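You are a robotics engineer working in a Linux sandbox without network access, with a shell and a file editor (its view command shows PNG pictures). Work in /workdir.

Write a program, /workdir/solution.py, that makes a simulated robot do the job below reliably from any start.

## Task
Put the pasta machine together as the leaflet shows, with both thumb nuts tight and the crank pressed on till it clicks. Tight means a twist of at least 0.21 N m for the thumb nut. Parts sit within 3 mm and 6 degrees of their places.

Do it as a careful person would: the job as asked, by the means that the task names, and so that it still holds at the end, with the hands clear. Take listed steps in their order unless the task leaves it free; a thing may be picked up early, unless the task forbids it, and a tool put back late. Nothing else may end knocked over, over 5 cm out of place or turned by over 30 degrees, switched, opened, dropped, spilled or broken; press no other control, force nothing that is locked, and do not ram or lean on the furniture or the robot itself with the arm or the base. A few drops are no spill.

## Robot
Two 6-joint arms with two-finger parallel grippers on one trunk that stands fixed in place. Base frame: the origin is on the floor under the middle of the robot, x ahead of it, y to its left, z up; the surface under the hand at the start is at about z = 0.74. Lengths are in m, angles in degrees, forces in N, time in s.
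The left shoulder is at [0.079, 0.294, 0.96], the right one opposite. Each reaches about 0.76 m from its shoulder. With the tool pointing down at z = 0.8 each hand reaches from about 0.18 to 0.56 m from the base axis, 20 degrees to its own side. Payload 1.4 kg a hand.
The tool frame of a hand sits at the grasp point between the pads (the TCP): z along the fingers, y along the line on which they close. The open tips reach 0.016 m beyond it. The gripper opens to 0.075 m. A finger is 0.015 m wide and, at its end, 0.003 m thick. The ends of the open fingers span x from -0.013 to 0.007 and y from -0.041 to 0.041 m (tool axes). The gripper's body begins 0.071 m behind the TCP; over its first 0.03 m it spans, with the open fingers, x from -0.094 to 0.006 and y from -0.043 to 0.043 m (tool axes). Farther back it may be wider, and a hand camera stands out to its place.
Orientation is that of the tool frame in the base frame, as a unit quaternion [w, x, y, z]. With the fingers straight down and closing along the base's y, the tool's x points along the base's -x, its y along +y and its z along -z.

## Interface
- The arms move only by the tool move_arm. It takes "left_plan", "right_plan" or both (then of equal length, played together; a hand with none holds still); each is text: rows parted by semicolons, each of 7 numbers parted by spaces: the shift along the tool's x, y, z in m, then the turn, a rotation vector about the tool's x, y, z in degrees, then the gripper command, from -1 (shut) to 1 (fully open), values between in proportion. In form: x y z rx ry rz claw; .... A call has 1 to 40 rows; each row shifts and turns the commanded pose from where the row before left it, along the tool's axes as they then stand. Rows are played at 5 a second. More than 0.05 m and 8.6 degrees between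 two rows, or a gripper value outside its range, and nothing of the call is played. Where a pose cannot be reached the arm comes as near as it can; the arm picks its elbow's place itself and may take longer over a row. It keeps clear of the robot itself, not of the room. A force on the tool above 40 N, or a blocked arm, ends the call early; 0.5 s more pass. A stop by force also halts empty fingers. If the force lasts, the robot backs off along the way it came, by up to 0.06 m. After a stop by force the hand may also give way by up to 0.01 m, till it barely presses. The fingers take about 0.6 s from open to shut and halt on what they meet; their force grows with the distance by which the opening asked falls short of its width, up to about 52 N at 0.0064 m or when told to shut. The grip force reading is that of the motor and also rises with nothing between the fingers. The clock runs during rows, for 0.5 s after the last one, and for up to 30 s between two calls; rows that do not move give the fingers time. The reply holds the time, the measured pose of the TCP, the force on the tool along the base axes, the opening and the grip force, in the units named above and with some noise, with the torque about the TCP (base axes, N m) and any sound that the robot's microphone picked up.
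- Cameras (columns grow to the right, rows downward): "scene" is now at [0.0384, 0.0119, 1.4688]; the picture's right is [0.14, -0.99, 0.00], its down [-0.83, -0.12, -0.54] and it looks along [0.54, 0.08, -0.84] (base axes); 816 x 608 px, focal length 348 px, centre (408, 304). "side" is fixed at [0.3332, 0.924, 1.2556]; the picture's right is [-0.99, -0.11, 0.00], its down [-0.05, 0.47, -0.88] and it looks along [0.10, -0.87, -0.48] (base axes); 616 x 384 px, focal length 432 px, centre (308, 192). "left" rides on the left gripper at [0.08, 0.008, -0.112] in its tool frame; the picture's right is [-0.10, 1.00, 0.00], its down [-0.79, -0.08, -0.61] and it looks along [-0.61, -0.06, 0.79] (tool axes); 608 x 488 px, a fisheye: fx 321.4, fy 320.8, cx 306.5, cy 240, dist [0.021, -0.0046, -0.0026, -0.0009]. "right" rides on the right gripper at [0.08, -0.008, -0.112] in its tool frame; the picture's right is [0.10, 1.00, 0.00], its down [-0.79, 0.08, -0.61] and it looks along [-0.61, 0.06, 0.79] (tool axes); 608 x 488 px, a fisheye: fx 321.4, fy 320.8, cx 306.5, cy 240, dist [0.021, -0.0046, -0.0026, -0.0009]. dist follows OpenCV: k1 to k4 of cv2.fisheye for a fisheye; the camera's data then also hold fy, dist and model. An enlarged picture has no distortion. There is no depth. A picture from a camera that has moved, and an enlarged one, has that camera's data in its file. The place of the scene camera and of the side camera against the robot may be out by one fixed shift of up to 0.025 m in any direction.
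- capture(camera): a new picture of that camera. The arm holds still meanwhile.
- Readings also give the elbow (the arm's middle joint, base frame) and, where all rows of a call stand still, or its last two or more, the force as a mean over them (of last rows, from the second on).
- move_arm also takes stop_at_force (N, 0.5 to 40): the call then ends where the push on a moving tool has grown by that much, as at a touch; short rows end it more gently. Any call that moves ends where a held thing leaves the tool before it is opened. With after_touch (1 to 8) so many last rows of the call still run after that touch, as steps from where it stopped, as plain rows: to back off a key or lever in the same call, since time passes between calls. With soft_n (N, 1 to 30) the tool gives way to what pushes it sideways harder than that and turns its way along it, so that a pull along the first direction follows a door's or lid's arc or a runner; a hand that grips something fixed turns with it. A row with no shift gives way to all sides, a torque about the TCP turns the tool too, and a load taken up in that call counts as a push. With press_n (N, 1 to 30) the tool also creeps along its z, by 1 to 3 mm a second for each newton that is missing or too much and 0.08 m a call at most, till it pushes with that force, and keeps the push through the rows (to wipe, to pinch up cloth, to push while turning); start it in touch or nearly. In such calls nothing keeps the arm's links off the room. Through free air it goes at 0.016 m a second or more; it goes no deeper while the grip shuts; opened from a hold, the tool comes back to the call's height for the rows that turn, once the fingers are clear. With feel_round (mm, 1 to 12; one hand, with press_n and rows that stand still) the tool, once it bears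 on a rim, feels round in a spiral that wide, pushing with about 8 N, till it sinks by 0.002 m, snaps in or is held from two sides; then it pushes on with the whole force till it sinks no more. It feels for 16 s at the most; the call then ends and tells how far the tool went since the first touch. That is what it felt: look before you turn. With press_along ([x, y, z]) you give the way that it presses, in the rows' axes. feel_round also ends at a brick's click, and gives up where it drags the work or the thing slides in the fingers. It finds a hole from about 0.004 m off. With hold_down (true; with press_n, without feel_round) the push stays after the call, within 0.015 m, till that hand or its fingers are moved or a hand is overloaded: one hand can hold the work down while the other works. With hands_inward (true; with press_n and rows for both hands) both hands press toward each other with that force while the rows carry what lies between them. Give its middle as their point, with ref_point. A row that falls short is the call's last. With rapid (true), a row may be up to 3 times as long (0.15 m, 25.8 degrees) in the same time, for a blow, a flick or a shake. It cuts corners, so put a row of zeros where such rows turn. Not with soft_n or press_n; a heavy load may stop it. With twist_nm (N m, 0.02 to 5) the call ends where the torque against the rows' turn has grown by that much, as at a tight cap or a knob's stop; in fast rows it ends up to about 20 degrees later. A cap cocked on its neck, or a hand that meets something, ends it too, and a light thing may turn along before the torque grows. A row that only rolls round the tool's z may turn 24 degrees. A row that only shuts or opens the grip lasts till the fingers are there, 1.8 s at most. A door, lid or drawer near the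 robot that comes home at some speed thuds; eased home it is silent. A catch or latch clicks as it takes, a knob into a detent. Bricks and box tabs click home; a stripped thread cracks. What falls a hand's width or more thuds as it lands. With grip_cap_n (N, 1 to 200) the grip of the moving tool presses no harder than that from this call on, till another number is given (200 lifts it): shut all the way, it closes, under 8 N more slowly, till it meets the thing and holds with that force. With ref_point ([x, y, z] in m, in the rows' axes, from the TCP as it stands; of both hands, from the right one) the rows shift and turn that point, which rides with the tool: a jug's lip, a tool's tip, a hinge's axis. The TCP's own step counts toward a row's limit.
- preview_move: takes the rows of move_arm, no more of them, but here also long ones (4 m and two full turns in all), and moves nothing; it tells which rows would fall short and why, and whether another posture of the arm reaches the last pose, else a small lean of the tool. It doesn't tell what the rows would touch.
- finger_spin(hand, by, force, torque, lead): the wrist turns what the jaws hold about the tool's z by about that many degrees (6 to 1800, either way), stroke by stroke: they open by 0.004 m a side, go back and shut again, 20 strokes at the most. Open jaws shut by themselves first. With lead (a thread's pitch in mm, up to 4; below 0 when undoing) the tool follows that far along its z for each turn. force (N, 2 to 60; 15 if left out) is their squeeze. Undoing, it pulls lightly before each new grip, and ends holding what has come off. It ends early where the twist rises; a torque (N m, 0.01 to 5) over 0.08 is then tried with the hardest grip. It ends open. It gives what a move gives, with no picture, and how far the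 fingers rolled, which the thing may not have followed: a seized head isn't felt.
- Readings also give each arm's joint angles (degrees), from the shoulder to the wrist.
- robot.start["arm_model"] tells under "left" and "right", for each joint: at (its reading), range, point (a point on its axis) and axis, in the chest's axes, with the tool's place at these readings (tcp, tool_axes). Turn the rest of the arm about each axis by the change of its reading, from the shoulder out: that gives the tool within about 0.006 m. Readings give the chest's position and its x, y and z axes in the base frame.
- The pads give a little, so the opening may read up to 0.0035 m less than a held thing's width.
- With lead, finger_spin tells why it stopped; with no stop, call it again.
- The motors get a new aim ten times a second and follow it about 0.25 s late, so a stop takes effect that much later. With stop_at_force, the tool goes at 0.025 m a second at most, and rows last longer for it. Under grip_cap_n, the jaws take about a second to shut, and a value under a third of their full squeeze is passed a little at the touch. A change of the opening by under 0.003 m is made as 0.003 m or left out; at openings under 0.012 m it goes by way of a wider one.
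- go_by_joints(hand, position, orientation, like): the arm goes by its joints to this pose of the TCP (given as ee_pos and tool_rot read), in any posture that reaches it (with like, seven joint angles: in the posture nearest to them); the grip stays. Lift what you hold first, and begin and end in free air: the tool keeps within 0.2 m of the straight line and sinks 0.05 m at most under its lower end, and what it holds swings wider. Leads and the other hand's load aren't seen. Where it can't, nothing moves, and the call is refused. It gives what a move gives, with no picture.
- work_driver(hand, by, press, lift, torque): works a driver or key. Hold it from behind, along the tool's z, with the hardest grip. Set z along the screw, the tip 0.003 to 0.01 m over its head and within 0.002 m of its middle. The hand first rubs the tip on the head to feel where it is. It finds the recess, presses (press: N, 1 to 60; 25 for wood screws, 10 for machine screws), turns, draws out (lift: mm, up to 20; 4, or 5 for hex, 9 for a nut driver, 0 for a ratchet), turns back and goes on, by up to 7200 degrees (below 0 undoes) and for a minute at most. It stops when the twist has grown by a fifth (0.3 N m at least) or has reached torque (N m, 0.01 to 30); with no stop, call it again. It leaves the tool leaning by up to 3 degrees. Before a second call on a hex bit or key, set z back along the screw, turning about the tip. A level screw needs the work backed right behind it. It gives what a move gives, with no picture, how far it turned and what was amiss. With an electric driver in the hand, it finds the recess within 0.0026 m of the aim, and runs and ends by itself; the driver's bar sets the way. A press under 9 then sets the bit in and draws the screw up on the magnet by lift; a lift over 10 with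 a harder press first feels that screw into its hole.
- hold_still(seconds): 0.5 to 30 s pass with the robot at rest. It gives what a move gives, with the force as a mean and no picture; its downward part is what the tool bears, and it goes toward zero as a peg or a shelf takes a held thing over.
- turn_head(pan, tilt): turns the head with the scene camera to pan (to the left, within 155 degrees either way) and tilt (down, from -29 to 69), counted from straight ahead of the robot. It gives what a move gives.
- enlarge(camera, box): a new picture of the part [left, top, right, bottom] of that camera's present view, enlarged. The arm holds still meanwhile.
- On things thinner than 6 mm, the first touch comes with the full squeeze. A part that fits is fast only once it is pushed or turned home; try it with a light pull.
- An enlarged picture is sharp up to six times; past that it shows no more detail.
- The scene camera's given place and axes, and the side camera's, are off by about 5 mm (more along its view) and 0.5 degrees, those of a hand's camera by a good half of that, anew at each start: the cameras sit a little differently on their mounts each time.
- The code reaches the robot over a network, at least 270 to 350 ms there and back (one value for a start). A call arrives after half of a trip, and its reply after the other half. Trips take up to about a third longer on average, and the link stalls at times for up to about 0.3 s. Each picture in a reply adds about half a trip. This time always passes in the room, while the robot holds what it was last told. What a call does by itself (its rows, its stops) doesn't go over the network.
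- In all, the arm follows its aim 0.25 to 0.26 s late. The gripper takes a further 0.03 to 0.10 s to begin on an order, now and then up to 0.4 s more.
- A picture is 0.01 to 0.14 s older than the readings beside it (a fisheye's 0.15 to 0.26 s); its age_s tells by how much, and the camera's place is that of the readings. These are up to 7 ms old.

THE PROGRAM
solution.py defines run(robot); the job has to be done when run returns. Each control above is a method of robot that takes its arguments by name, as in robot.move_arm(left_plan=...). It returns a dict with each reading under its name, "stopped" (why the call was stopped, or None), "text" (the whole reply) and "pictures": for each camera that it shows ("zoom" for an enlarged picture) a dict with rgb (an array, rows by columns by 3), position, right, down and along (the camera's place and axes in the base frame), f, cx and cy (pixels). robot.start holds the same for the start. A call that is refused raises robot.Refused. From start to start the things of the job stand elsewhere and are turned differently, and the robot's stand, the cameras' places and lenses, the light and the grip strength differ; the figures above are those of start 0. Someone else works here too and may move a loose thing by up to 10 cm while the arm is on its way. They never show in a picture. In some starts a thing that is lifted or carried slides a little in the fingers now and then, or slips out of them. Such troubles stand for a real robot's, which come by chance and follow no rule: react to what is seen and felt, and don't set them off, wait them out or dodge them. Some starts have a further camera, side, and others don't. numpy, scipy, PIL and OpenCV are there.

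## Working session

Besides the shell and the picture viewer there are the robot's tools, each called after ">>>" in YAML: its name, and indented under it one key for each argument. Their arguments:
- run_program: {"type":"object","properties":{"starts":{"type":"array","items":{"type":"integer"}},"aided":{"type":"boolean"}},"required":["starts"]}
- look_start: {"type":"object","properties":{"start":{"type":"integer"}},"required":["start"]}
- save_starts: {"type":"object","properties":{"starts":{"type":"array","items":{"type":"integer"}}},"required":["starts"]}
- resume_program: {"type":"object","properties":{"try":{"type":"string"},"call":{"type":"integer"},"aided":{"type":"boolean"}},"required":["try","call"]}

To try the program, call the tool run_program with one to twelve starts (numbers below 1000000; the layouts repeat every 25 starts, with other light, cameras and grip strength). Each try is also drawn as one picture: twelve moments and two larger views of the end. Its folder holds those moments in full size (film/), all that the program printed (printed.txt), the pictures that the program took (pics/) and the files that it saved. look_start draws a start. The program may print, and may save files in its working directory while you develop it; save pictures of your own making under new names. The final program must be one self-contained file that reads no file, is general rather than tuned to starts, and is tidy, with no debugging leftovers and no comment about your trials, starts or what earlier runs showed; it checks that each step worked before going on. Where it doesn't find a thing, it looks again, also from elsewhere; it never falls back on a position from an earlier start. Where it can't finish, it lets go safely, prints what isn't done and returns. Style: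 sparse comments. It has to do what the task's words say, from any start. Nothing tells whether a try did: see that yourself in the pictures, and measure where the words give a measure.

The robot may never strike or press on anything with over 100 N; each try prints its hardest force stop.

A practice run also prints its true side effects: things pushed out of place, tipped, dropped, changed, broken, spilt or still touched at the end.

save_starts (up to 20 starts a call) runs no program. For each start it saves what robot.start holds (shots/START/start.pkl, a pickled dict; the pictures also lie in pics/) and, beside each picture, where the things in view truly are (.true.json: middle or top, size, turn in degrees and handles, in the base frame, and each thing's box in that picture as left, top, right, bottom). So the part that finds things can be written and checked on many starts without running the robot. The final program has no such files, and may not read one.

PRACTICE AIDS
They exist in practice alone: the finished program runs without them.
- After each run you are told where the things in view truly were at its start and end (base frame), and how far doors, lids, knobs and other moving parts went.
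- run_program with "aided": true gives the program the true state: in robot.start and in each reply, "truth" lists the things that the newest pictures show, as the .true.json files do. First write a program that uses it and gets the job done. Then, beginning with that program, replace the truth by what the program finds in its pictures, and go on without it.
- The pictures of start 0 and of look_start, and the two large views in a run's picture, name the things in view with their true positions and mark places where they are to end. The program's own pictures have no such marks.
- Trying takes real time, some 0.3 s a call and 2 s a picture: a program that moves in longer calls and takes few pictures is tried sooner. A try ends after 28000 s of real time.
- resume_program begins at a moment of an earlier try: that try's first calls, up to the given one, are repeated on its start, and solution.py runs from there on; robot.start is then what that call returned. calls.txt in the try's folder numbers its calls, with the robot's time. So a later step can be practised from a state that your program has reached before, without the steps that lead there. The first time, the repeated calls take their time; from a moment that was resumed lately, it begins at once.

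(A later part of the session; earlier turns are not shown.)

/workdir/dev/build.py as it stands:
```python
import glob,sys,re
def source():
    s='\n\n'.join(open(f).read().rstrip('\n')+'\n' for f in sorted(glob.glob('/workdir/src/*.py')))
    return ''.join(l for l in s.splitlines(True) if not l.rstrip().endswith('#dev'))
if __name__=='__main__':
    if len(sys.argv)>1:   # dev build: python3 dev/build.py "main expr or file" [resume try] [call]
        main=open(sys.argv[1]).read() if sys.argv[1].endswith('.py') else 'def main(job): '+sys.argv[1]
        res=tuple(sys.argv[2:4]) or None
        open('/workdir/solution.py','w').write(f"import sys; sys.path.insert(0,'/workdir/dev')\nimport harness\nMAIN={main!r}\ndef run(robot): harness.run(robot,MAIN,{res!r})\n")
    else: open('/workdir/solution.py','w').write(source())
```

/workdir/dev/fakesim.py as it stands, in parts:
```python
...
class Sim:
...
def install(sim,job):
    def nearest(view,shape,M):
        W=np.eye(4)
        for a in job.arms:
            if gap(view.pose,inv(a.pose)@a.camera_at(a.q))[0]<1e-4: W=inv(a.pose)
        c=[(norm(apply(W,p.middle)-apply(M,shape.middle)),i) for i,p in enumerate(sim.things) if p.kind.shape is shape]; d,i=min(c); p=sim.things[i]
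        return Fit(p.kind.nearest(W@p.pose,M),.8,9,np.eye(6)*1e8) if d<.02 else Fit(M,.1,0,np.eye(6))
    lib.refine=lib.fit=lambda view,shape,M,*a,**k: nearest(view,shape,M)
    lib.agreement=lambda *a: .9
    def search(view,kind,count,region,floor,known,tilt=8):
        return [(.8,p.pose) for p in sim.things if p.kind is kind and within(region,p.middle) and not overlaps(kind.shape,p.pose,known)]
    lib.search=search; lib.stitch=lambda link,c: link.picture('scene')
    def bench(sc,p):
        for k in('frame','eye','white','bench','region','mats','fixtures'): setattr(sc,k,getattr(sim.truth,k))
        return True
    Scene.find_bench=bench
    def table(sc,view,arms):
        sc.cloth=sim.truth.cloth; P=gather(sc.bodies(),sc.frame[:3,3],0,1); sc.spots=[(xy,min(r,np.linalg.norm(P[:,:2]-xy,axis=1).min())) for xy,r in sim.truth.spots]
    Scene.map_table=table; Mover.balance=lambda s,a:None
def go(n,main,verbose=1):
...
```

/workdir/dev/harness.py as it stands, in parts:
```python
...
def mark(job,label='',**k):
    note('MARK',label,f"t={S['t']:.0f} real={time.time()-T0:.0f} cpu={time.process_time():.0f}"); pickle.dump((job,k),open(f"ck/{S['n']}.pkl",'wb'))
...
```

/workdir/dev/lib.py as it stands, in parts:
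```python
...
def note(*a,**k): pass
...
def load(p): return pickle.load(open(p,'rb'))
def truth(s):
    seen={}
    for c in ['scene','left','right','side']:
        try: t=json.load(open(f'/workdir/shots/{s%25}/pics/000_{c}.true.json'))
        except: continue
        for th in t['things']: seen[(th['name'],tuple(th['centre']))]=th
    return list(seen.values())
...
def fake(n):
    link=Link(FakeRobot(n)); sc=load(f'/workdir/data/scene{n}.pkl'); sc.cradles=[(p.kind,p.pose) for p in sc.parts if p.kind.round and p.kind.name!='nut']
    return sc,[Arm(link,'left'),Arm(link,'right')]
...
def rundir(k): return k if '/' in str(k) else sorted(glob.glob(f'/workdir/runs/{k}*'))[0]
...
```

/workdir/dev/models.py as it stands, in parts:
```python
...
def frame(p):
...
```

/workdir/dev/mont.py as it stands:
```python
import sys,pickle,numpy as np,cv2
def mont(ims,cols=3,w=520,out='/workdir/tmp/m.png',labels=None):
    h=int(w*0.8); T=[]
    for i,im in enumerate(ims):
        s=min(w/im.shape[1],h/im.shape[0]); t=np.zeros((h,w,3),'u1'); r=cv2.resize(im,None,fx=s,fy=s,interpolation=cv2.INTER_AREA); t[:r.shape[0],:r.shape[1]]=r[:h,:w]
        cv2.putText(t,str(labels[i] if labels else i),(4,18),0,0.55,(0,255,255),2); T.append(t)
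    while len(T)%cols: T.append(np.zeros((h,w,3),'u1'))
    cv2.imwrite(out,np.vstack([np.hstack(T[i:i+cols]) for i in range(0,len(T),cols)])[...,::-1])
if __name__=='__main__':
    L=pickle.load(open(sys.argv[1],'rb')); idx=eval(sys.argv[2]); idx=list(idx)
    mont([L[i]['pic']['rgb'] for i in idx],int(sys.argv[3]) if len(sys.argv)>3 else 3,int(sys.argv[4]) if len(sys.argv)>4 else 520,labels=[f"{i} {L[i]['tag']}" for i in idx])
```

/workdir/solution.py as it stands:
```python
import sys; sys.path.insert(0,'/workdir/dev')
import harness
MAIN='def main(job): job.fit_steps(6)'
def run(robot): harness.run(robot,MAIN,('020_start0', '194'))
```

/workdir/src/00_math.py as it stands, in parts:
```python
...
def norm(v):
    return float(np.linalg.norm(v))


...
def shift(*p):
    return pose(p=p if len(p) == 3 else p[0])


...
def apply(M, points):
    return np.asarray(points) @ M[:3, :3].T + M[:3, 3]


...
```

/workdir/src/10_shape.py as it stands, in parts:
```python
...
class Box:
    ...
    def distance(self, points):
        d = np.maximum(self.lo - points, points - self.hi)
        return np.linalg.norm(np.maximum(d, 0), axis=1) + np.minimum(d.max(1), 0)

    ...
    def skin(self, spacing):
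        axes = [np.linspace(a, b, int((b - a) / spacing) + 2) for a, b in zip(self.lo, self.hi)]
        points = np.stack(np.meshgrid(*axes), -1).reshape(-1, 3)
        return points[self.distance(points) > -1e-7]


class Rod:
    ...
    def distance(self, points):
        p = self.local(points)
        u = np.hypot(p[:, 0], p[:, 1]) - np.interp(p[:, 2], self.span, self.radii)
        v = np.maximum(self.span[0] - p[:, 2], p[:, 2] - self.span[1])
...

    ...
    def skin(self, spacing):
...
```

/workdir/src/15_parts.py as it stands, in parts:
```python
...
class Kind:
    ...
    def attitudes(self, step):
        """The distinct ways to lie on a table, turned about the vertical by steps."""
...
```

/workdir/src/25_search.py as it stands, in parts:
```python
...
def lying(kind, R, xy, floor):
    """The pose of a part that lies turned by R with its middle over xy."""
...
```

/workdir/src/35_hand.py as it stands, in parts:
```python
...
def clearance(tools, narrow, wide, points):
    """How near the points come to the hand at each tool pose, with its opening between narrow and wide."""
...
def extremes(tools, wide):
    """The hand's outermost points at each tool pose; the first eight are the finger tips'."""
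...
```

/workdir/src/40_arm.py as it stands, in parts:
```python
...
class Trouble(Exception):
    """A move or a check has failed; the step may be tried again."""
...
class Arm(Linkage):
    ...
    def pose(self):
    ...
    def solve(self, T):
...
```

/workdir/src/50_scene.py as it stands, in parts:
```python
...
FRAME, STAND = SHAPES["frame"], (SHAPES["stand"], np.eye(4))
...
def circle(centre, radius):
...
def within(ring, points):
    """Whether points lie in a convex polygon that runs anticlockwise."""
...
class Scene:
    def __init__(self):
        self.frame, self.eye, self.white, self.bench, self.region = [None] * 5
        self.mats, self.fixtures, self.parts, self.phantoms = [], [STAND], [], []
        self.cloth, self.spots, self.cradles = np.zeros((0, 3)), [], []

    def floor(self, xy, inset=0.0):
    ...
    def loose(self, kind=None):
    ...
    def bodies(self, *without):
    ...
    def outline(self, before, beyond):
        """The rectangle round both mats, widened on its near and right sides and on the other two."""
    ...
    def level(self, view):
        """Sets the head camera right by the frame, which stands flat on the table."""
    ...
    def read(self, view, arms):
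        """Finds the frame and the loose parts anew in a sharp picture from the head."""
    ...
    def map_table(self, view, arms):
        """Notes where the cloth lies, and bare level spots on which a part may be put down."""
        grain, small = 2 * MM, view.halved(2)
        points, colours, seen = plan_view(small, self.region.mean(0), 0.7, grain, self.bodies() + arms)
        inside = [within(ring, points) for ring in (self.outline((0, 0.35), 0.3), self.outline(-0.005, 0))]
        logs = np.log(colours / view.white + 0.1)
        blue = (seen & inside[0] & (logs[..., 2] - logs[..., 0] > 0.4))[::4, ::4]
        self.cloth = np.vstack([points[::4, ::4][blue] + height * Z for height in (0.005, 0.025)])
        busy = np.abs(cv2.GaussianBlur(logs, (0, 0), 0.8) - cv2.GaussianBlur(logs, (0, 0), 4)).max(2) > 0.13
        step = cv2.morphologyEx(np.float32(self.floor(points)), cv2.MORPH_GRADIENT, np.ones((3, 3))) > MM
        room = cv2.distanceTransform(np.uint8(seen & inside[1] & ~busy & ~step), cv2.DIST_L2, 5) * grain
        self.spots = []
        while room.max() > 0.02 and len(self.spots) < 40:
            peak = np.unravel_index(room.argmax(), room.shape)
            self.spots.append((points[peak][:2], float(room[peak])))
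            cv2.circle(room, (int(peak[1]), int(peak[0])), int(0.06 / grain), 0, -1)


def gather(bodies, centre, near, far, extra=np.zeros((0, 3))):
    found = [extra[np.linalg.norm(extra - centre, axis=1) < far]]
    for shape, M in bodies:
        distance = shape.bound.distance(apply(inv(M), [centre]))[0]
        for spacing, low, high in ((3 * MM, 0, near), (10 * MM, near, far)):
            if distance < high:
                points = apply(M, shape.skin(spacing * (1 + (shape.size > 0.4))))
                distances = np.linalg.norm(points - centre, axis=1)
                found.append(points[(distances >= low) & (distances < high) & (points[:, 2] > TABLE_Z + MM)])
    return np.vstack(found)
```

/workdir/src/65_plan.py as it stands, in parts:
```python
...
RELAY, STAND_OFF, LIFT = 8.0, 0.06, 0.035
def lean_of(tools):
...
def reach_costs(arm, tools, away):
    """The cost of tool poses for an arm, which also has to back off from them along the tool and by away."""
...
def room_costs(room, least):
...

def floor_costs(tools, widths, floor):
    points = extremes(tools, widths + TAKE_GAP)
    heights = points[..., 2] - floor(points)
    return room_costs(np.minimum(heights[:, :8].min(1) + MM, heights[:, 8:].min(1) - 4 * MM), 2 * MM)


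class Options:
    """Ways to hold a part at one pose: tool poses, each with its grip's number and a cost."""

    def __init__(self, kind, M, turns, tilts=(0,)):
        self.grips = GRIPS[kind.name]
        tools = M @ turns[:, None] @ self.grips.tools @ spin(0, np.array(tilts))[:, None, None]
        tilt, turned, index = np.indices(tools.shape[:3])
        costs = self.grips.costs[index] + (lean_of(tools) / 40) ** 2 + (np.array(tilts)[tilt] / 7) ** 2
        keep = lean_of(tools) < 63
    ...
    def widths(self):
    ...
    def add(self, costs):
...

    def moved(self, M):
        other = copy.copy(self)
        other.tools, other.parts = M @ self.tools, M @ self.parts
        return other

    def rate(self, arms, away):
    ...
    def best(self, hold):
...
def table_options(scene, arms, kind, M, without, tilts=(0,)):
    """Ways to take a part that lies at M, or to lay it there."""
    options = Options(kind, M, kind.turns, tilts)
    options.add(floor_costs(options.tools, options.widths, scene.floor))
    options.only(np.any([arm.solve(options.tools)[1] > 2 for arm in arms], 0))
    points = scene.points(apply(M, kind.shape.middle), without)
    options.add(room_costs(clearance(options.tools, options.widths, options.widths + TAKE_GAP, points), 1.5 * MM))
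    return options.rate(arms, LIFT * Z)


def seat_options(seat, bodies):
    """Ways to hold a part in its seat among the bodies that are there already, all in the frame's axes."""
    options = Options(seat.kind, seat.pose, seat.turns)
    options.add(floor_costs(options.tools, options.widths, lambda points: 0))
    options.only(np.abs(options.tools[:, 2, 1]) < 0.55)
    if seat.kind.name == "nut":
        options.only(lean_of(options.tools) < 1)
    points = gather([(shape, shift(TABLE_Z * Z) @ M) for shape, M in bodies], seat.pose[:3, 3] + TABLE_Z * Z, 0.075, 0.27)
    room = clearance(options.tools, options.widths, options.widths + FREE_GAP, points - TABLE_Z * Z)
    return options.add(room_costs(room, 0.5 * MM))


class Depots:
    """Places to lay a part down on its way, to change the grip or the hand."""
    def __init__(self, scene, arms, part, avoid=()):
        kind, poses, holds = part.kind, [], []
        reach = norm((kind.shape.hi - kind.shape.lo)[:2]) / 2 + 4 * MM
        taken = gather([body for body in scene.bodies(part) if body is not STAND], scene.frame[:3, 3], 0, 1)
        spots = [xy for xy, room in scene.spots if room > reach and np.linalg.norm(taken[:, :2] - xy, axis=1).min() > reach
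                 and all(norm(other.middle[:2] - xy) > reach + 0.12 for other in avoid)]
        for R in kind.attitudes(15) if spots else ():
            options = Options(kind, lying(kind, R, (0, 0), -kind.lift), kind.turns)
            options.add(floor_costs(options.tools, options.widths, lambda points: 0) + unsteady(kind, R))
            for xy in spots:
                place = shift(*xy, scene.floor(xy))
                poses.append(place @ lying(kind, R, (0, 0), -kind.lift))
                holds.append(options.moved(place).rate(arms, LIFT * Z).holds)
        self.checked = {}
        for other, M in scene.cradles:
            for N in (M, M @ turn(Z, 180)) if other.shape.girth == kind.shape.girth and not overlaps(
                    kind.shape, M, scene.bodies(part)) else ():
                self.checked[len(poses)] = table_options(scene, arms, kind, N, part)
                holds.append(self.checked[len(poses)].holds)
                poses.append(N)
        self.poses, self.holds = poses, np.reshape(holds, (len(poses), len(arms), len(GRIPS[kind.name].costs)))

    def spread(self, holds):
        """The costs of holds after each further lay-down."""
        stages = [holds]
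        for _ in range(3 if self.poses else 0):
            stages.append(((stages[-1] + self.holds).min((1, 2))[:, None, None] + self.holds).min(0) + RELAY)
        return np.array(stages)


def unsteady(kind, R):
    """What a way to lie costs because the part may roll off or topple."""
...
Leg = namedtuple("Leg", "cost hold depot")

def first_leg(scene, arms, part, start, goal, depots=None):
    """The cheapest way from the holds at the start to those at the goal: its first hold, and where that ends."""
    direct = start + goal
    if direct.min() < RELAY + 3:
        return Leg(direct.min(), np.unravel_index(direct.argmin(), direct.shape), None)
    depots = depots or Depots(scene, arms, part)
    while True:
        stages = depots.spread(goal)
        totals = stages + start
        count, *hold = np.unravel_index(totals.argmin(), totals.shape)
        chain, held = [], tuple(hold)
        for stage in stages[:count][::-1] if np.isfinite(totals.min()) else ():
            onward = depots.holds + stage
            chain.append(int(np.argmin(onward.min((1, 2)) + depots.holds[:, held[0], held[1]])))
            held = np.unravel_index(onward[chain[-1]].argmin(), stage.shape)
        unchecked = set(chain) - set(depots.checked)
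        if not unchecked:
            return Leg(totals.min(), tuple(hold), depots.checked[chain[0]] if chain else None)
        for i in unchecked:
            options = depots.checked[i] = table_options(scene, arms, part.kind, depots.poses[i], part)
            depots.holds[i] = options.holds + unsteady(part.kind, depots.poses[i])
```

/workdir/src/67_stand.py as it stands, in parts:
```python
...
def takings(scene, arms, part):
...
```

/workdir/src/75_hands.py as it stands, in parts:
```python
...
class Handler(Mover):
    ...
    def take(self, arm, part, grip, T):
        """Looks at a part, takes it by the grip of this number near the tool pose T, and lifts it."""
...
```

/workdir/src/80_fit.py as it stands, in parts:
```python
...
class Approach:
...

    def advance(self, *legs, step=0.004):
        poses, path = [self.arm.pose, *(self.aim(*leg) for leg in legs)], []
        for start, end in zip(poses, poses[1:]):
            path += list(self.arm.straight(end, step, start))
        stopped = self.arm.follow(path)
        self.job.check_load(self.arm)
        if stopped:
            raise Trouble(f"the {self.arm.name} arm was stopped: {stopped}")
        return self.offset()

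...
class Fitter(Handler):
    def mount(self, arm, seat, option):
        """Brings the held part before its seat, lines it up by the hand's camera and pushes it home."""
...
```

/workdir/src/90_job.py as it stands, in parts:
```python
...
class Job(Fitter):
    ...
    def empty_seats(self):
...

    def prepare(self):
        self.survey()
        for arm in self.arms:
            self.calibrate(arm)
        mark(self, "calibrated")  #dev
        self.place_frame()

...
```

View /workdir/tmp/m.png

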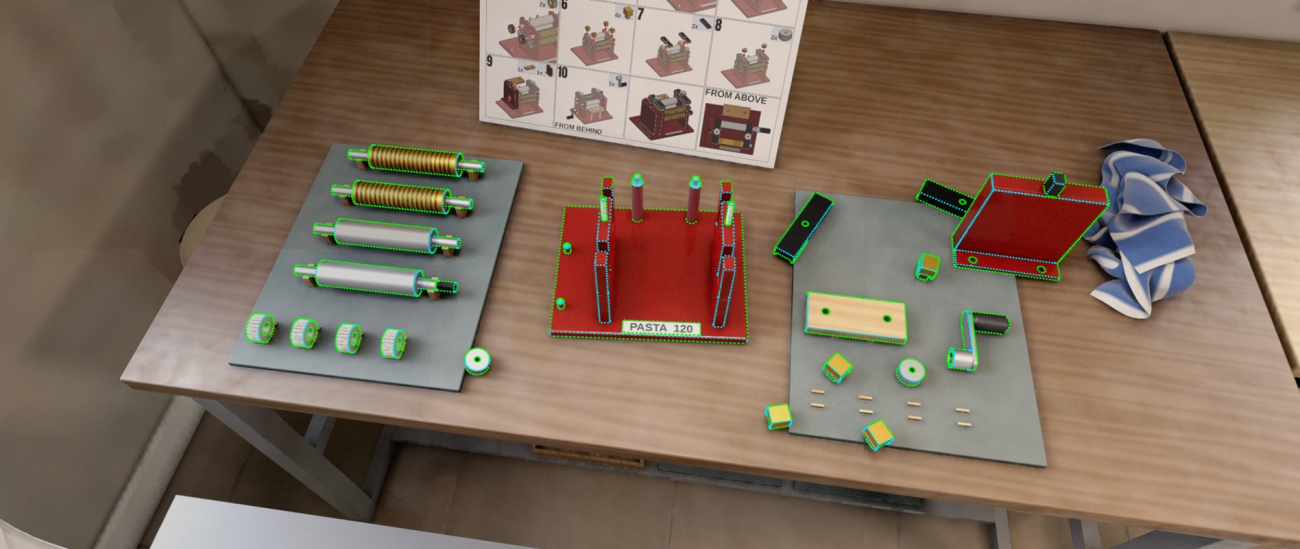

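```bash
cd /workdir; python3 - <<'E'
p='src/50_scene.py'; s=open(p).read()
s=s.replace("self.cloth, self.spots, self.cradles = np.zeros((0, 3)), [], []","self.cloth, self.bare, self.cradles = np.zeros((0, 3)), None, []")
s=s.replace('"""Notes where the cloth lies, and bare level spots on which a part may be put down."""','"""Notes where the cloth lies, and where the table is bare and level."""')
s=s.replace("self.outline(-0.005, 0))]","self.outline((-0.005, 0.04), 0.04))]")
i=s.index("        room = cv2.distanceTransform"); j=s.index("def gather")
s=s[:i]+'''        self.bare = (seen & inside[1] & ~busy & ~step, points[0, 0, :2], grain)

    def bare_room(self, without, avoid):
        """A function that tells how far points lie inside the bare stretches of the table."""
        bare, origin, grain = self.bare

        def cells(xy):
            return tuple(np.clip((xy[..., :2] - origin) / grain + 0.5, 0, len(bare) - 1).astype(int).T[::-1])

        bare = np.uint8(bare)
        bare[cells(gather([body for body in self.bodies(without) if body is not STAND], self.frame[:3, 3], 0, 1))] = 0
        margin = apply(self.frame, Box((-150, 150), (-115, 115), (0, 1), RED).skin(3 * MM))
        bare[cells(margin)] = 0
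        for place in avoid:
            cv2.circle(bare, [int(v) for v in cells(place)[::-1]], int(0.12 / grain), 0, -1)
        room = cv2.distanceTransform(bare, cv2.DIST_L2, 5) * grain
        return lambda xy: room[cells(xy)].T


'''+s[j:]
open(p,'w').write(s)

p='src/65_plan.py'; s=open(p).read()
i=s.index("        kind, poses, holds = part.kind, [], []"); j=s.index("        self.checked = {}")
s=s[:i]+'''        kind, poses, holds, room = part.kind, [], [], scene.bare_room(part, avoid)
        grid = np.stack(np.meshgrid(*map(np.arange, scene.region.min(0), scene.region.max(0), [0.012] * 2)), -1).reshape(-1, 2)
        grid = grid[room(grid) > 0.016]
        for R in kind.attitudes(15):
            M = lying(kind, R, (0, 0), -kind.lift)
            options = Options(kind, M, kind.turns)
            options.add(floor_costs(options.tools, options.widths, lambda points: 0) + unsteady(kind, R))
            rooms = np.minimum(room(grid[:, None] + apply(M, kind.shape.skin(10 * MM))[:, :2]).min(1), 0.03)
            for _ in range(16 if len(options.costs) else 0):
                if rooms.max(initial=0) < 6 * MM:
                    break
                xy = grid[rooms.argmax()]
                place = shift(*xy, scene.floor(xy))
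                poses.append(place @ M)
                holds.append(options.moved(place).rate(arms, LIFT * Z).holds + 0.01 / rooms.max())
                rooms[np.linalg.norm(grid - xy, axis=1) < 0.065] = 0
'''+s[j:]
s=s.replace('''    def spread(self, holds):''','''    def check(self, i):
        """Rates a place anew, with regard to the things round it."""
        options = self.checked[i] = table_options(self.scene, self.arms, self.part.kind, self.poses[i], self.part)
        self.holds[i] = np.maximum(self.holds[i], options.holds + unsteady(self.part.kind, self.poses[i]))

    def spread(self, holds):''')
s=s.replace('''        self.checked = {}
''','''        self.scene, self.arms, self.part, self.checked = scene, arms, part, {}
''')
s=s.replace('''def first_leg(scene, arms, part, start, goal, depots=None):''','''def first_leg(scene, arms, part, start, goal):''')
s=s.replace("depots = depots or Depots(scene, arms, part)","depots = Depots(scene, arms, part)")
i=s.index("        for i in unchecked:")
s=s[:i]+'''        for i in unchecked:
            depots.check(i)


def leg_aside(scene, arms, part, start, goal, avoid):
    """The cheapest way to lay a part down away from some places, if possible so that it can go on to its goal."""
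    depots = Depots(scene, arms, part, avoid)
    while depots.poses:
        onward = np.minimum((depots.holds + depots.spread(goal).min(0)).min((1, 2)), 40)
        totals = depots.holds + start + onward[:, None, None]
        i, *hold = np.unravel_index(totals.argmin(), totals.shape)
        if i in depots.checked or not np.isfinite(totals.min()):
            return Leg(totals.min(), tuple(hold), depots.checked.get(i))
        depots.check(i)
    return Leg(np.inf, None, None)
'''
open(p,'w').write(s)

p='src/80_fit.py'; s=open(p).read()
open(p,'w').write(s)

p='src/90_job.py'; s=open(p).read()
i=s.index("    def advance"); j=s.index("    def prepare")
s=s[:i]+'''    def goal(self, seat, part):
        """The ways to hold a part before its seat, with regard to what stands round the frame."""
        scene = self.scene
        options = seat.options.moved(scene.frame @ shift(seat.way * seat.entry))
        around = [*scene.fixtures, *(other.body for other in scene.loose() if other is not part)]
        points = gather(around, apply(scene.frame, seat.pose[:3, 3]), 0, 0.27, scene.cloth)
        options.costs = options.costs + room_costs(clearance(options.tools, options.widths, options.widths, points), 8 * MM)
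        return options.rate(self.arms, 0.02 * Z)

    def carry(self, part, start, leg, seat=None, goal=None):
        arm = self.arms[leg.hold[0]]
        self.take(arm, part, leg.hold[1], start.tools[start.best(leg.hold)])
        mark(self, "taken")  #dev
        if leg.depot:
            self.lay(arm, leg.depot.parts[leg.depot.best(leg.hold)])
        else:
            self.mount(arm, seat, goal.best(leg.hold))
        mark(self, seat.label if seat else "aside")  #dev

    def advance(self, seats):
        """Takes a part for one of these seats, and fits it or lays it down on its way there."""
        scene, plans = self.scene, []
        for part in scene.loose():
            goals = [(seat, self.goal(seat, part)) for seat in seats if seat.kind is part.kind]
            start = takings(scene, self.arms, part) if goals else None
            plans += [((start.holds + goal.holds).min(), part, start, seat, goal) for seat, goal in goals]
        plans.sort(key=lambda plan: plan[0])
        for _, part, start, seat, goal in plans:
            if np.isfinite(start.holds.min() + goal.holds.min()):
                leg = first_leg(scene, self.arms, part, start.holds, goal.holds)
                note("plan", seat.label, part.middle, leg.cost, leg.hold, leg.depot is not None)  #dev
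                if np.isfinite(leg.cost):
                    return self.carry(part, start, leg, seat, goal)
        for _, part, start, seat, goal in plans:
            if not np.isfinite(start.holds.min()) and self.clear_round(part):
                return
        raise Trouble(f"no way to fit the {seats[0].label}")

    def clear_round(self, part):
        """Lays another part aside that keeps the hands from this one."""
        scene = self.scene
        for other in sorted(scene.loose(), key=lambda other: norm(other.middle - part.middle))[1:5]:
            without = copy.copy(scene)
            without.parts = [p for p in scene.parts if p is not other]
            if np.isfinite(takings(without, self.arms, part).holds.min()):
                start = takings(scene, self.arms, other)
                goal = np.min([self.goal(seat, other).holds for seat in self.empty_seats() if seat.kind is other.kind], 0)
                leg = leg_aside(scene, self.arms, other, start.holds, goal, [part.middle])
                note("aside", other.kind.name, leg.cost, leg.hold)  #dev
                if np.isfinite(leg.cost):
                    self.carry(other, start, leg)
                    return True
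        return False

'''+s[j:]
open(p,'w').write(s)

p='dev/fakesim.py'; s=open(p).read()
i=s.index("        sc.cloth=sim.truth.cloth"); j=s.index("    Scene.map_table")
s=s[:i]+'''        sc.cloth=sim.truth.cloth; g=2*MM; ax=np.arange(-.7,.7,g); c=sc.region.mean(0); P=np.stack(np.meshgrid(c[0]+ax,c[1]+ax,[MAT_Z]),-1)[:,:,0]
        step=cv2.morphologyEx(np.float32(sc.floor(P)),cv2.MORPH_GRADIENT,np.ones((3,3)))>MM; bare=np.uint8(within(sc.outline((-.005,.04),.04),P)&~step)
        for q in [*sc.cloth,*(apply(M,[x,0,0]) for k,M in sc.cradles for x in(-.075,0,.075) if k.lift)]: cv2.circle(bare,[int(v) for v in (q[:2]-P[0,0,:2])/g],6,0,-1)
        sc.bare=(bare>0,P[0,0,:2],g)
'''+s[j:]
open(p,'w').write(s)
E
cd dev; time python3 fakesim.py "[0,5]" "job.prepare(); job.fit_steps()"; grep -h "plan\|aside" ../tmp/fake[05].txt | grep -v "roller\| gear \["; cd ..; python3 dev/build.py "job.survey(); job.fit_steps(6)" 021_start0 395
```

```text
0 Traceback (most recent call last):
  File "/workdir/dev/fakesim.py", line 72, in go
    try: exec(main,g)
         ~~~~^^^^^^^^
  File "<string>", line 1, in <module>
  File "/workdir/src/90_job.py", line 85, in fit_steps
    self.advance([seat for seat in step if seat.part is None])
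    ~~~~~~~~~~~~^^^^^^^^^^^^^^^^^^^^^^^^^^^^^^^^^^^^^^^^^^^^^^
  File "/workdir/src/90_job.py", line 57, in advance
    raise Trouble(f"no way to fit the {seats[0].label}")
lib.Trouble: no way to fit the gear side keeper

0 calls 503 simtime 660 cpu 10 fitted 13
5 Traceback (most recent call last):
  File "/workdir/dev/fakesim.py", line 72, in go
    try: exec(main,g)
         ~~~~^^^^^^^^
  File "<string>", line 1, in <module>
  File "/workdir/src/90_job.py", line 85, in fit_steps
    self.advance([seat for seat in step if seat.part is None])
    ~~~~~~~~~~~~^^^^^^^^^^^^^^^^^^^^^^^^^^^^^^^^^^^^^^^^^^^^^^
  File "/workdir/src/90_job.py", line 53, in advance
    return self.carry(part, start, leg, seat, goal)
           ~~~~~~~~~~^^^^^^^^^^^^^^^^^^^^^^^^^^^^^^
  File "/workdir/src/90_job.py", line 32, in carry
    self.take(arm, part, leg.hold[1], start.tools[start.best(leg.hold)])
    ~~~~~~~~~^^^^^^^^^^^^^^^^^^^^^^^^^^^^^^^^^^^^^^^^^^^^^^^^^^^^^^^^^^^
  File "/workdir/src/75_hands.py", line 59, in take
    raise Trouble(f"the {part.kind.name} was not gripped")
lib.Trouble: the block was not gripped

5 calls 471 simtime 612 cpu 12 fitted 11
350 plan front gear side block [0.35 -0.10 0.75] 1.79 (0 1) False
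378 plan front crank side block [0.34 -0.20 0.76] 1.89 (1 75) False
403 plan back crank side block [0.41 -0.16 0.76] 2.16 (1 141) False
429 plan back gear side block [0.56 -0.27 0.76] 16.14 (1 0) True
451 plan back gear side block [0.39 -0.18 0.76] 2.75 (0 138) False
478 plan crank side keeper [0.61 -0.12 0.76] 2.91 (1 44) False
317 plan front crank side block [0.45 -0.25 0.76] 1.91 (1 141) False
344 plan back crank side block [0.38 -0.17 0.76] 2.12 (1 141) False
370 plan front gear side block [0.41 -0.09 0.75] 36.81 (1 26) True
390 plan front gear side block [0.42 -0.21 0.76] 22.90 (0 14) True
413 plan front gear side block [0.58 0.20 0.75] 7.20 (0 62) False
441 plan back gear side block [0.63 -0.12 0.75] 38.67 (1 23) True
459 plan back gear side block [0.42 -0.21 0.76] 21.14 (0 11) True
real	0m14.565s
user	0m26.154s
sys	0m0.223s
```

```bash
cd /workdir/dev; python3 - <<'E'
from lib import *
job,_=load(rundir('021')+'/ck/395.pkl'); sc=job.scene
k=sc.loose(KINDS['keeper'])[1]; print(k.pose, job.arms[1].base)
sc.parts=[p for p in sc.parts if p.kind.name!='guard']
o=Options(k.kind,k.pose,k.kind.turns,(0,-10,10,-20,20)); print(len(o.costs))
f=floor_costs(o.tools,o.widths,sc.floor); m=job.arms[1].solve(o.tools)[1]; r=reach_costs(job.arms[1],o.tools,LIFT*Z)
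print(np.isfinite(f).sum(),(m>2).sum(),np.isfinite(r).sum(),np.isfinite(r+f).sum())
for i in np.flatnonzero(m>2): print(o.index[i],round(lean_of(o.tools[i])),o.tools[i][2,1].round(2),m[i].round(1),f[i].round(1),r[i].round(1), (extremes(o.tools[i][None],o.widths[i]+TAKE_GAP)[0,:8,2].min()*1e3).round(1))
sc2,arms=fake(0); k=sc2.loose(KINDS['keeper'])[1]; print(k.pose)
E
```

```text
[[-0.9183 -0.3957 -0.0117  0.6716]
 [ 0.3957 -0.9184  0.0005 -0.3201]
 [-0.0109 -0.0041  0.9999  0.7529]
 [ 0.      0.      0.      1.    ]] [ 0.06 -0.3   0.96]
980
394 112 102 0
10 32 0.16 5.3 inf 2.7 745.7
11 32 0.16 5.4 inf 2.7 747.5
12 46 0.13 7.2 inf 1.6 745.6
13 46 0.13 7.2 inf 1.6 747.1
24 32 0.16 4.9 inf 2.9 745.8
25 32 0.16 4.9 inf 2.9 747.5
26 46 0.13 7.5 inf 1.5 745.7
27 46 0.13 7.5 inf 1.5 747.1
38 32 0.16 4.2 inf 3.2 745.8
39 32 0.16 4.3 inf 3.2 747.6
40 46 0.13 7.5 inf 1.5 745.7
41 46 0.13 7.6 inf 1.4 747.2
52 32 0.16 3.3 inf 3.7 745.9
53 32 0.16 3.4 inf 3.7 747.6
54 46 0.13 6.6 inf 1.8 745.8
55 46 0.13 6.8 inf 1.7 747.2
66 32 0.16 2.1 inf inf 745.9
67 32 0.16 2.2 inf inf 747.7
68 46 0.13 5.0 inf 2.5 745.8
69 46 0.13 5.2 inf 2.4 747.3
82 46 0.13 3.5 inf 3.2 745.9
83 46 0.13 3.7 inf 3.1 747.3
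96 46 0.13 2.0 inf 4.0 745.9
97 46 0.13 2.2 inf 3.9 747.4
14 46 -0.13 2.8 inf inf 746.2
15 46 -0.13 3.0 inf inf 747.7
28 46 -0.13 4.4 inf 3.7 746.2
29 46 -0.13 4.6 inf 3.6 747.6
42 46 -0.13 5.6 inf 2.9 746.1
43 46 -0.13 5.7 inf 2.9 747.6
56 46 -0.13 6.6 inf 2.4 746.1
57 46 -0.13 6.6 inf 2.4 747.5
70 46 -0.13 7.3 inf 2.1 746.1
71 46 -0.13 7.3 inf 2.1 747.5
84 46 -0.13 7.8 inf 1.9 746.0
85 46 -0.13 7.8 inf 1.9 747.4
4 25 0.34 2.9 inf inf 744.0
5 25 0.34 2.7 inf inf 745.9
6 21 0.35 11.3 inf 0.5 745.2
7 21 0.35 11.3 inf 0.5 747.2
8 25 0.34 10.1 inf 0.7 743.8
9 25 0.34 10.1 inf 0.7 745.7
10 36 0.31 7.3 inf 1.5 743.3
11 36 0.31 7.4 inf 1.5 745.0
12 49 0.25 2.0 inf 4.0 743.6
13 49 0.25 2.2 inf 3.9 745.1
20 21 0.35 10.1 inf 0.8 745.3
21 21 0.35 10.1 inf 0.8 747.3
22 25 0.34 8.9 inf 1.0 743.9
23 25 0.34 9.0 inf 1.0 745.8
24 36 0.31 6.0 inf 2.0 743.3
25 36 0.31 6.1 inf 2.0 745.0
34 21 0.35 9.0 inf 1.2 745.3
35 21 0.35 9.0 inf 1.2 747.3
36 25 0.34 7.7 inf 1.4 743.9
37 25 0.34 7.8 inf 1.4 745.8
38 36 0.31 4.8 inf 2.6 743.4
39 36 0.31 4.9 inf 2.5 745.1
48 21 0.35 7.9 inf 1.9 745.4
49 21 0.35 7.9 inf 2.0 747.4
50 25 0.34 6.6 inf 1.8 744.0
51 25 0.34 6.6 inf 1.8 745.9
52 36 0.31 3.5 inf 3.2 743.4
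53 36 0.31 3.6 inf 3.1 745.1
62 21 0.35 5.9 inf 3.1 745.4
63 21 0.35 5.9 inf 3.2 747.4
64 25 0.34 5.4 inf 2.3 744.0
65 25 0.34 5.5 inf 2.3 745.9
66 36 0.31 2.3 inf 3.8 743.5
67 36 0.31 2.4 inf 3.8 745.2
76 21 0.35 3.0 inf inf 745.5
77 21 0.35 2.9 inf inf 747.5
78 25 0.34 4.3 inf 2.8 744.1
79 25 0.34 4.4 inf 2.8 746.0
92 25 0.34 3.2 inf 3.3 744.1
93 25 0.34 3.3 inf 3.3 746.0
0 49 -0.25 17.4 inf 0.0 744.3
1 49 -0.25 17.5 inf 0.0 745.7
2 36 -0.31 9.3 inf 1.4 743.8
3 36 -0.31 9.5 inf 1.3 745.5
14 49 -0.25 18.3 inf 0.0 744.2
15 49 -0.25 18.4 inf 0.0 745.7
16 36 -0.31 11.1 inf 0.8 743.8
17 36 -0.31 11.2 inf 0.8 745.5
28 49 -0.25 19.1 inf 0.0 744.2
29 49 -0.25 19.1 inf 0.0 745.6
30 36 -0.31 12.6 inf 0.4 743.7
31 36 -0.31 12.6 inf 0.4 745.4
42 49 -0.25 19.7 inf 0.0 744.1
43 49 -0.25 19.8 inf 0.0 745.6
44 36 -0.31 13.8 inf 0.2 743.7
45 36 -0.31 13.9 inf 0.2 745.4
46 25 -0.34 2.3 inf inf 744.1
47 25 -0.34 2.4 inf inf 746.0
56 49 -0.25 20.3 inf 0.0 744.1
57 49 -0.25 20.4 inf 0.0 745.5
58 36 -0.31 15.0 inf 0.1 743.6
59 36 -0.31 15.0 inf 0.1 745.3
60 25 -0.34 5.5 inf 3.5 744.0
61 25 -0.34 5.6 inf 3.5 746.0
70 49 -0.25 20.8 inf 0.0 744.0
71 49 -0.25 20.9 inf 0.0 745.5
72 36 -0.31 15.9 inf 0.0 743.6
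73 36 -0.31 16.0 inf 0.0 745.3
74 25 -0.34 7.9 inf 2.1 744.0
75 25 -0.34 7.9 inf 2.2 745.9
84 49 -0.25 21.2 inf 0.0 744.0
85 49 -0.25 21.3 inf 0.0 745.4
86 36 -0.31 16.8 inf 0.0 743.5
87 36 -0.31 16.8 inf 0.0 745.3
88 25 -0.34 9.7 inf 1.3 743.9
89 25 -0.34 9.8 inf 1.3 745.9
[[-0.9135 -0.406  -0.026   0.6715]
 [ 0.4057 -0.9138  0.0185 -0.32  ]
 [-0.0312  0.0063  0.9995  0.7531]
 [ 0.      0.      0.      1.    ]]
```

```bash
cd /workdir; python3 - <<'E'
p='src/65_plan.py'; s=open(p).read()
i=s.index("def floor_costs"); j=s.index("class Options")
s=s[:i]+s[j:]
s=s.replace('''    def moved(self, M):''','''    def over(self, floor, shape):
        """Raises the fingers clear of a floor, and keeps the ways in which both still bite on the part."""
        points = extremes(self.tools, self.widths + TAKE_GAP)
        heights = points[..., 2] - floor(points)
        rise = np.maximum(2.5 * MM - heights[:, :8].min(1), 0)
        self.tools[:, 2, 3] += rise
        pads = np.array([(0, side, z * MM, 1) for side in SIDES for z in (13.5, 10, 6)])[None].repeat(len(rise), 0)
        pads[..., 1] *= self.widths[:, None] / 2
        pads = pads @ (np.linalg.inv(self.parts) @ self.tools).transpose(0, 2, 1)
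        bite = shape.distance(pads[..., :3].reshape(-1, 3)).reshape(-1, 2, 3).min(2).max(1) < 1.2 * MM
        costs = (rise / (2.5 * MM)) ** 2 + room_costs(heights[:, 8:].min(1), 6 * MM)
        return self.add(np.where(bite & (rise < 6 * MM), costs, np.inf))

    def moved(self, M):''')
s=s.replace('''    options = Options(kind, M, kind.turns, tilts)
    options.add(floor_costs(options.tools, options.widths, scene.floor))
''','''    options = Options(kind, M, kind.turns, tilts).over(scene.floor, kind.shape)
''')
s=s.replace('''    options = Options(seat.kind, seat.pose, seat.turns)
    options.add(floor_costs(options.tools, options.widths, lambda points: 0))
''','''    options = Options(seat.kind, seat.pose, seat.turns).over(lambda points: 0, seat.kind.shape)
''')
s=s.replace('''            options = Options(kind, M, kind.turns)
            options.add(floor_costs(options.tools, options.widths, lambda points: 0) + unsteady(kind, R))
''','''            options = Options(kind, M, kind.turns).over(lambda points: 0, kind.shape).add(unsteady(kind, R))
''')
open(p,'w').write(s)
E
cd dev; time python3 fakesim.py "[0,5]" "job.prepare(); job.fit_steps()" | grep -v "^  "; grep -h "plan\|aside" ../tmp/fake[05].txt | grep -v "roller\| gear \["; cd ..; python3 dev/build.py "job.survey(); job.fit_steps(6)" 021_start0 395
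```

```text
0 Traceback (most recent call last):
lib.Trouble: no way to fit the gear side keeper

0 calls 499 simtime 656 cpu 10 fitted 13
5 Traceback (most recent call last):
lib.Trouble: no way to fit the crank side nut

5 calls 584 simtime 765 cpu 15 fitted 15
346 plan front gear side block [0.35 -0.10 0.75] 1.79 (0 1) False
374 plan front crank side block [0.34 -0.20 0.76] 1.89 (1 75) False
399 plan back crank side block [0.41 -0.16 0.76] 2.16 (1 141) False
425 plan back gear side block [0.56 -0.27 0.76] 16.14 (1 0) True
447 plan back gear side block [0.39 -0.18 0.76] 2.75 (0 138) False
474 plan crank side keeper [0.61 -0.12 0.76] 2.09 (1 44) False
317 plan front crank side block [0.45 -0.25 0.76] 1.91 (1 141) False
344 plan back crank side block [0.38 -0.17 0.76] 2.12 (1 141) False
370 plan front gear side block [0.41 -0.09 0.75] 34.07 (1 25) True
390 plan front gear side block [0.42 -0.21 0.76] 21.29 (0 10) True
411 plan front gear side block [0.58 0.06 0.75] 7.92 (0 62) False
435 plan back gear side block [0.63 -0.12 0.75] 35.83 (1 22) True
453 plan back gear side block [0.42 -0.21 0.76] 19.34 (0 10) True
474 plan back gear side block [0.41 0.31 0.76] 6.91 (0 62) False
498 plan crank side keeper [0.64 -0.19 0.76] 1.34 (1 44) False
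529 plan gear side keeper [0.63 -0.25 0.76] 8.17 (1 87) False
555 plan gear side nut [0.39 0.23 0.75] 1.60 (0 1) False
584 plan crank side nut [0.36 -0.35 0.76] inf (0 0) False
real	0m17.809s
user	0m29.146s
sys	0m0.219s
```

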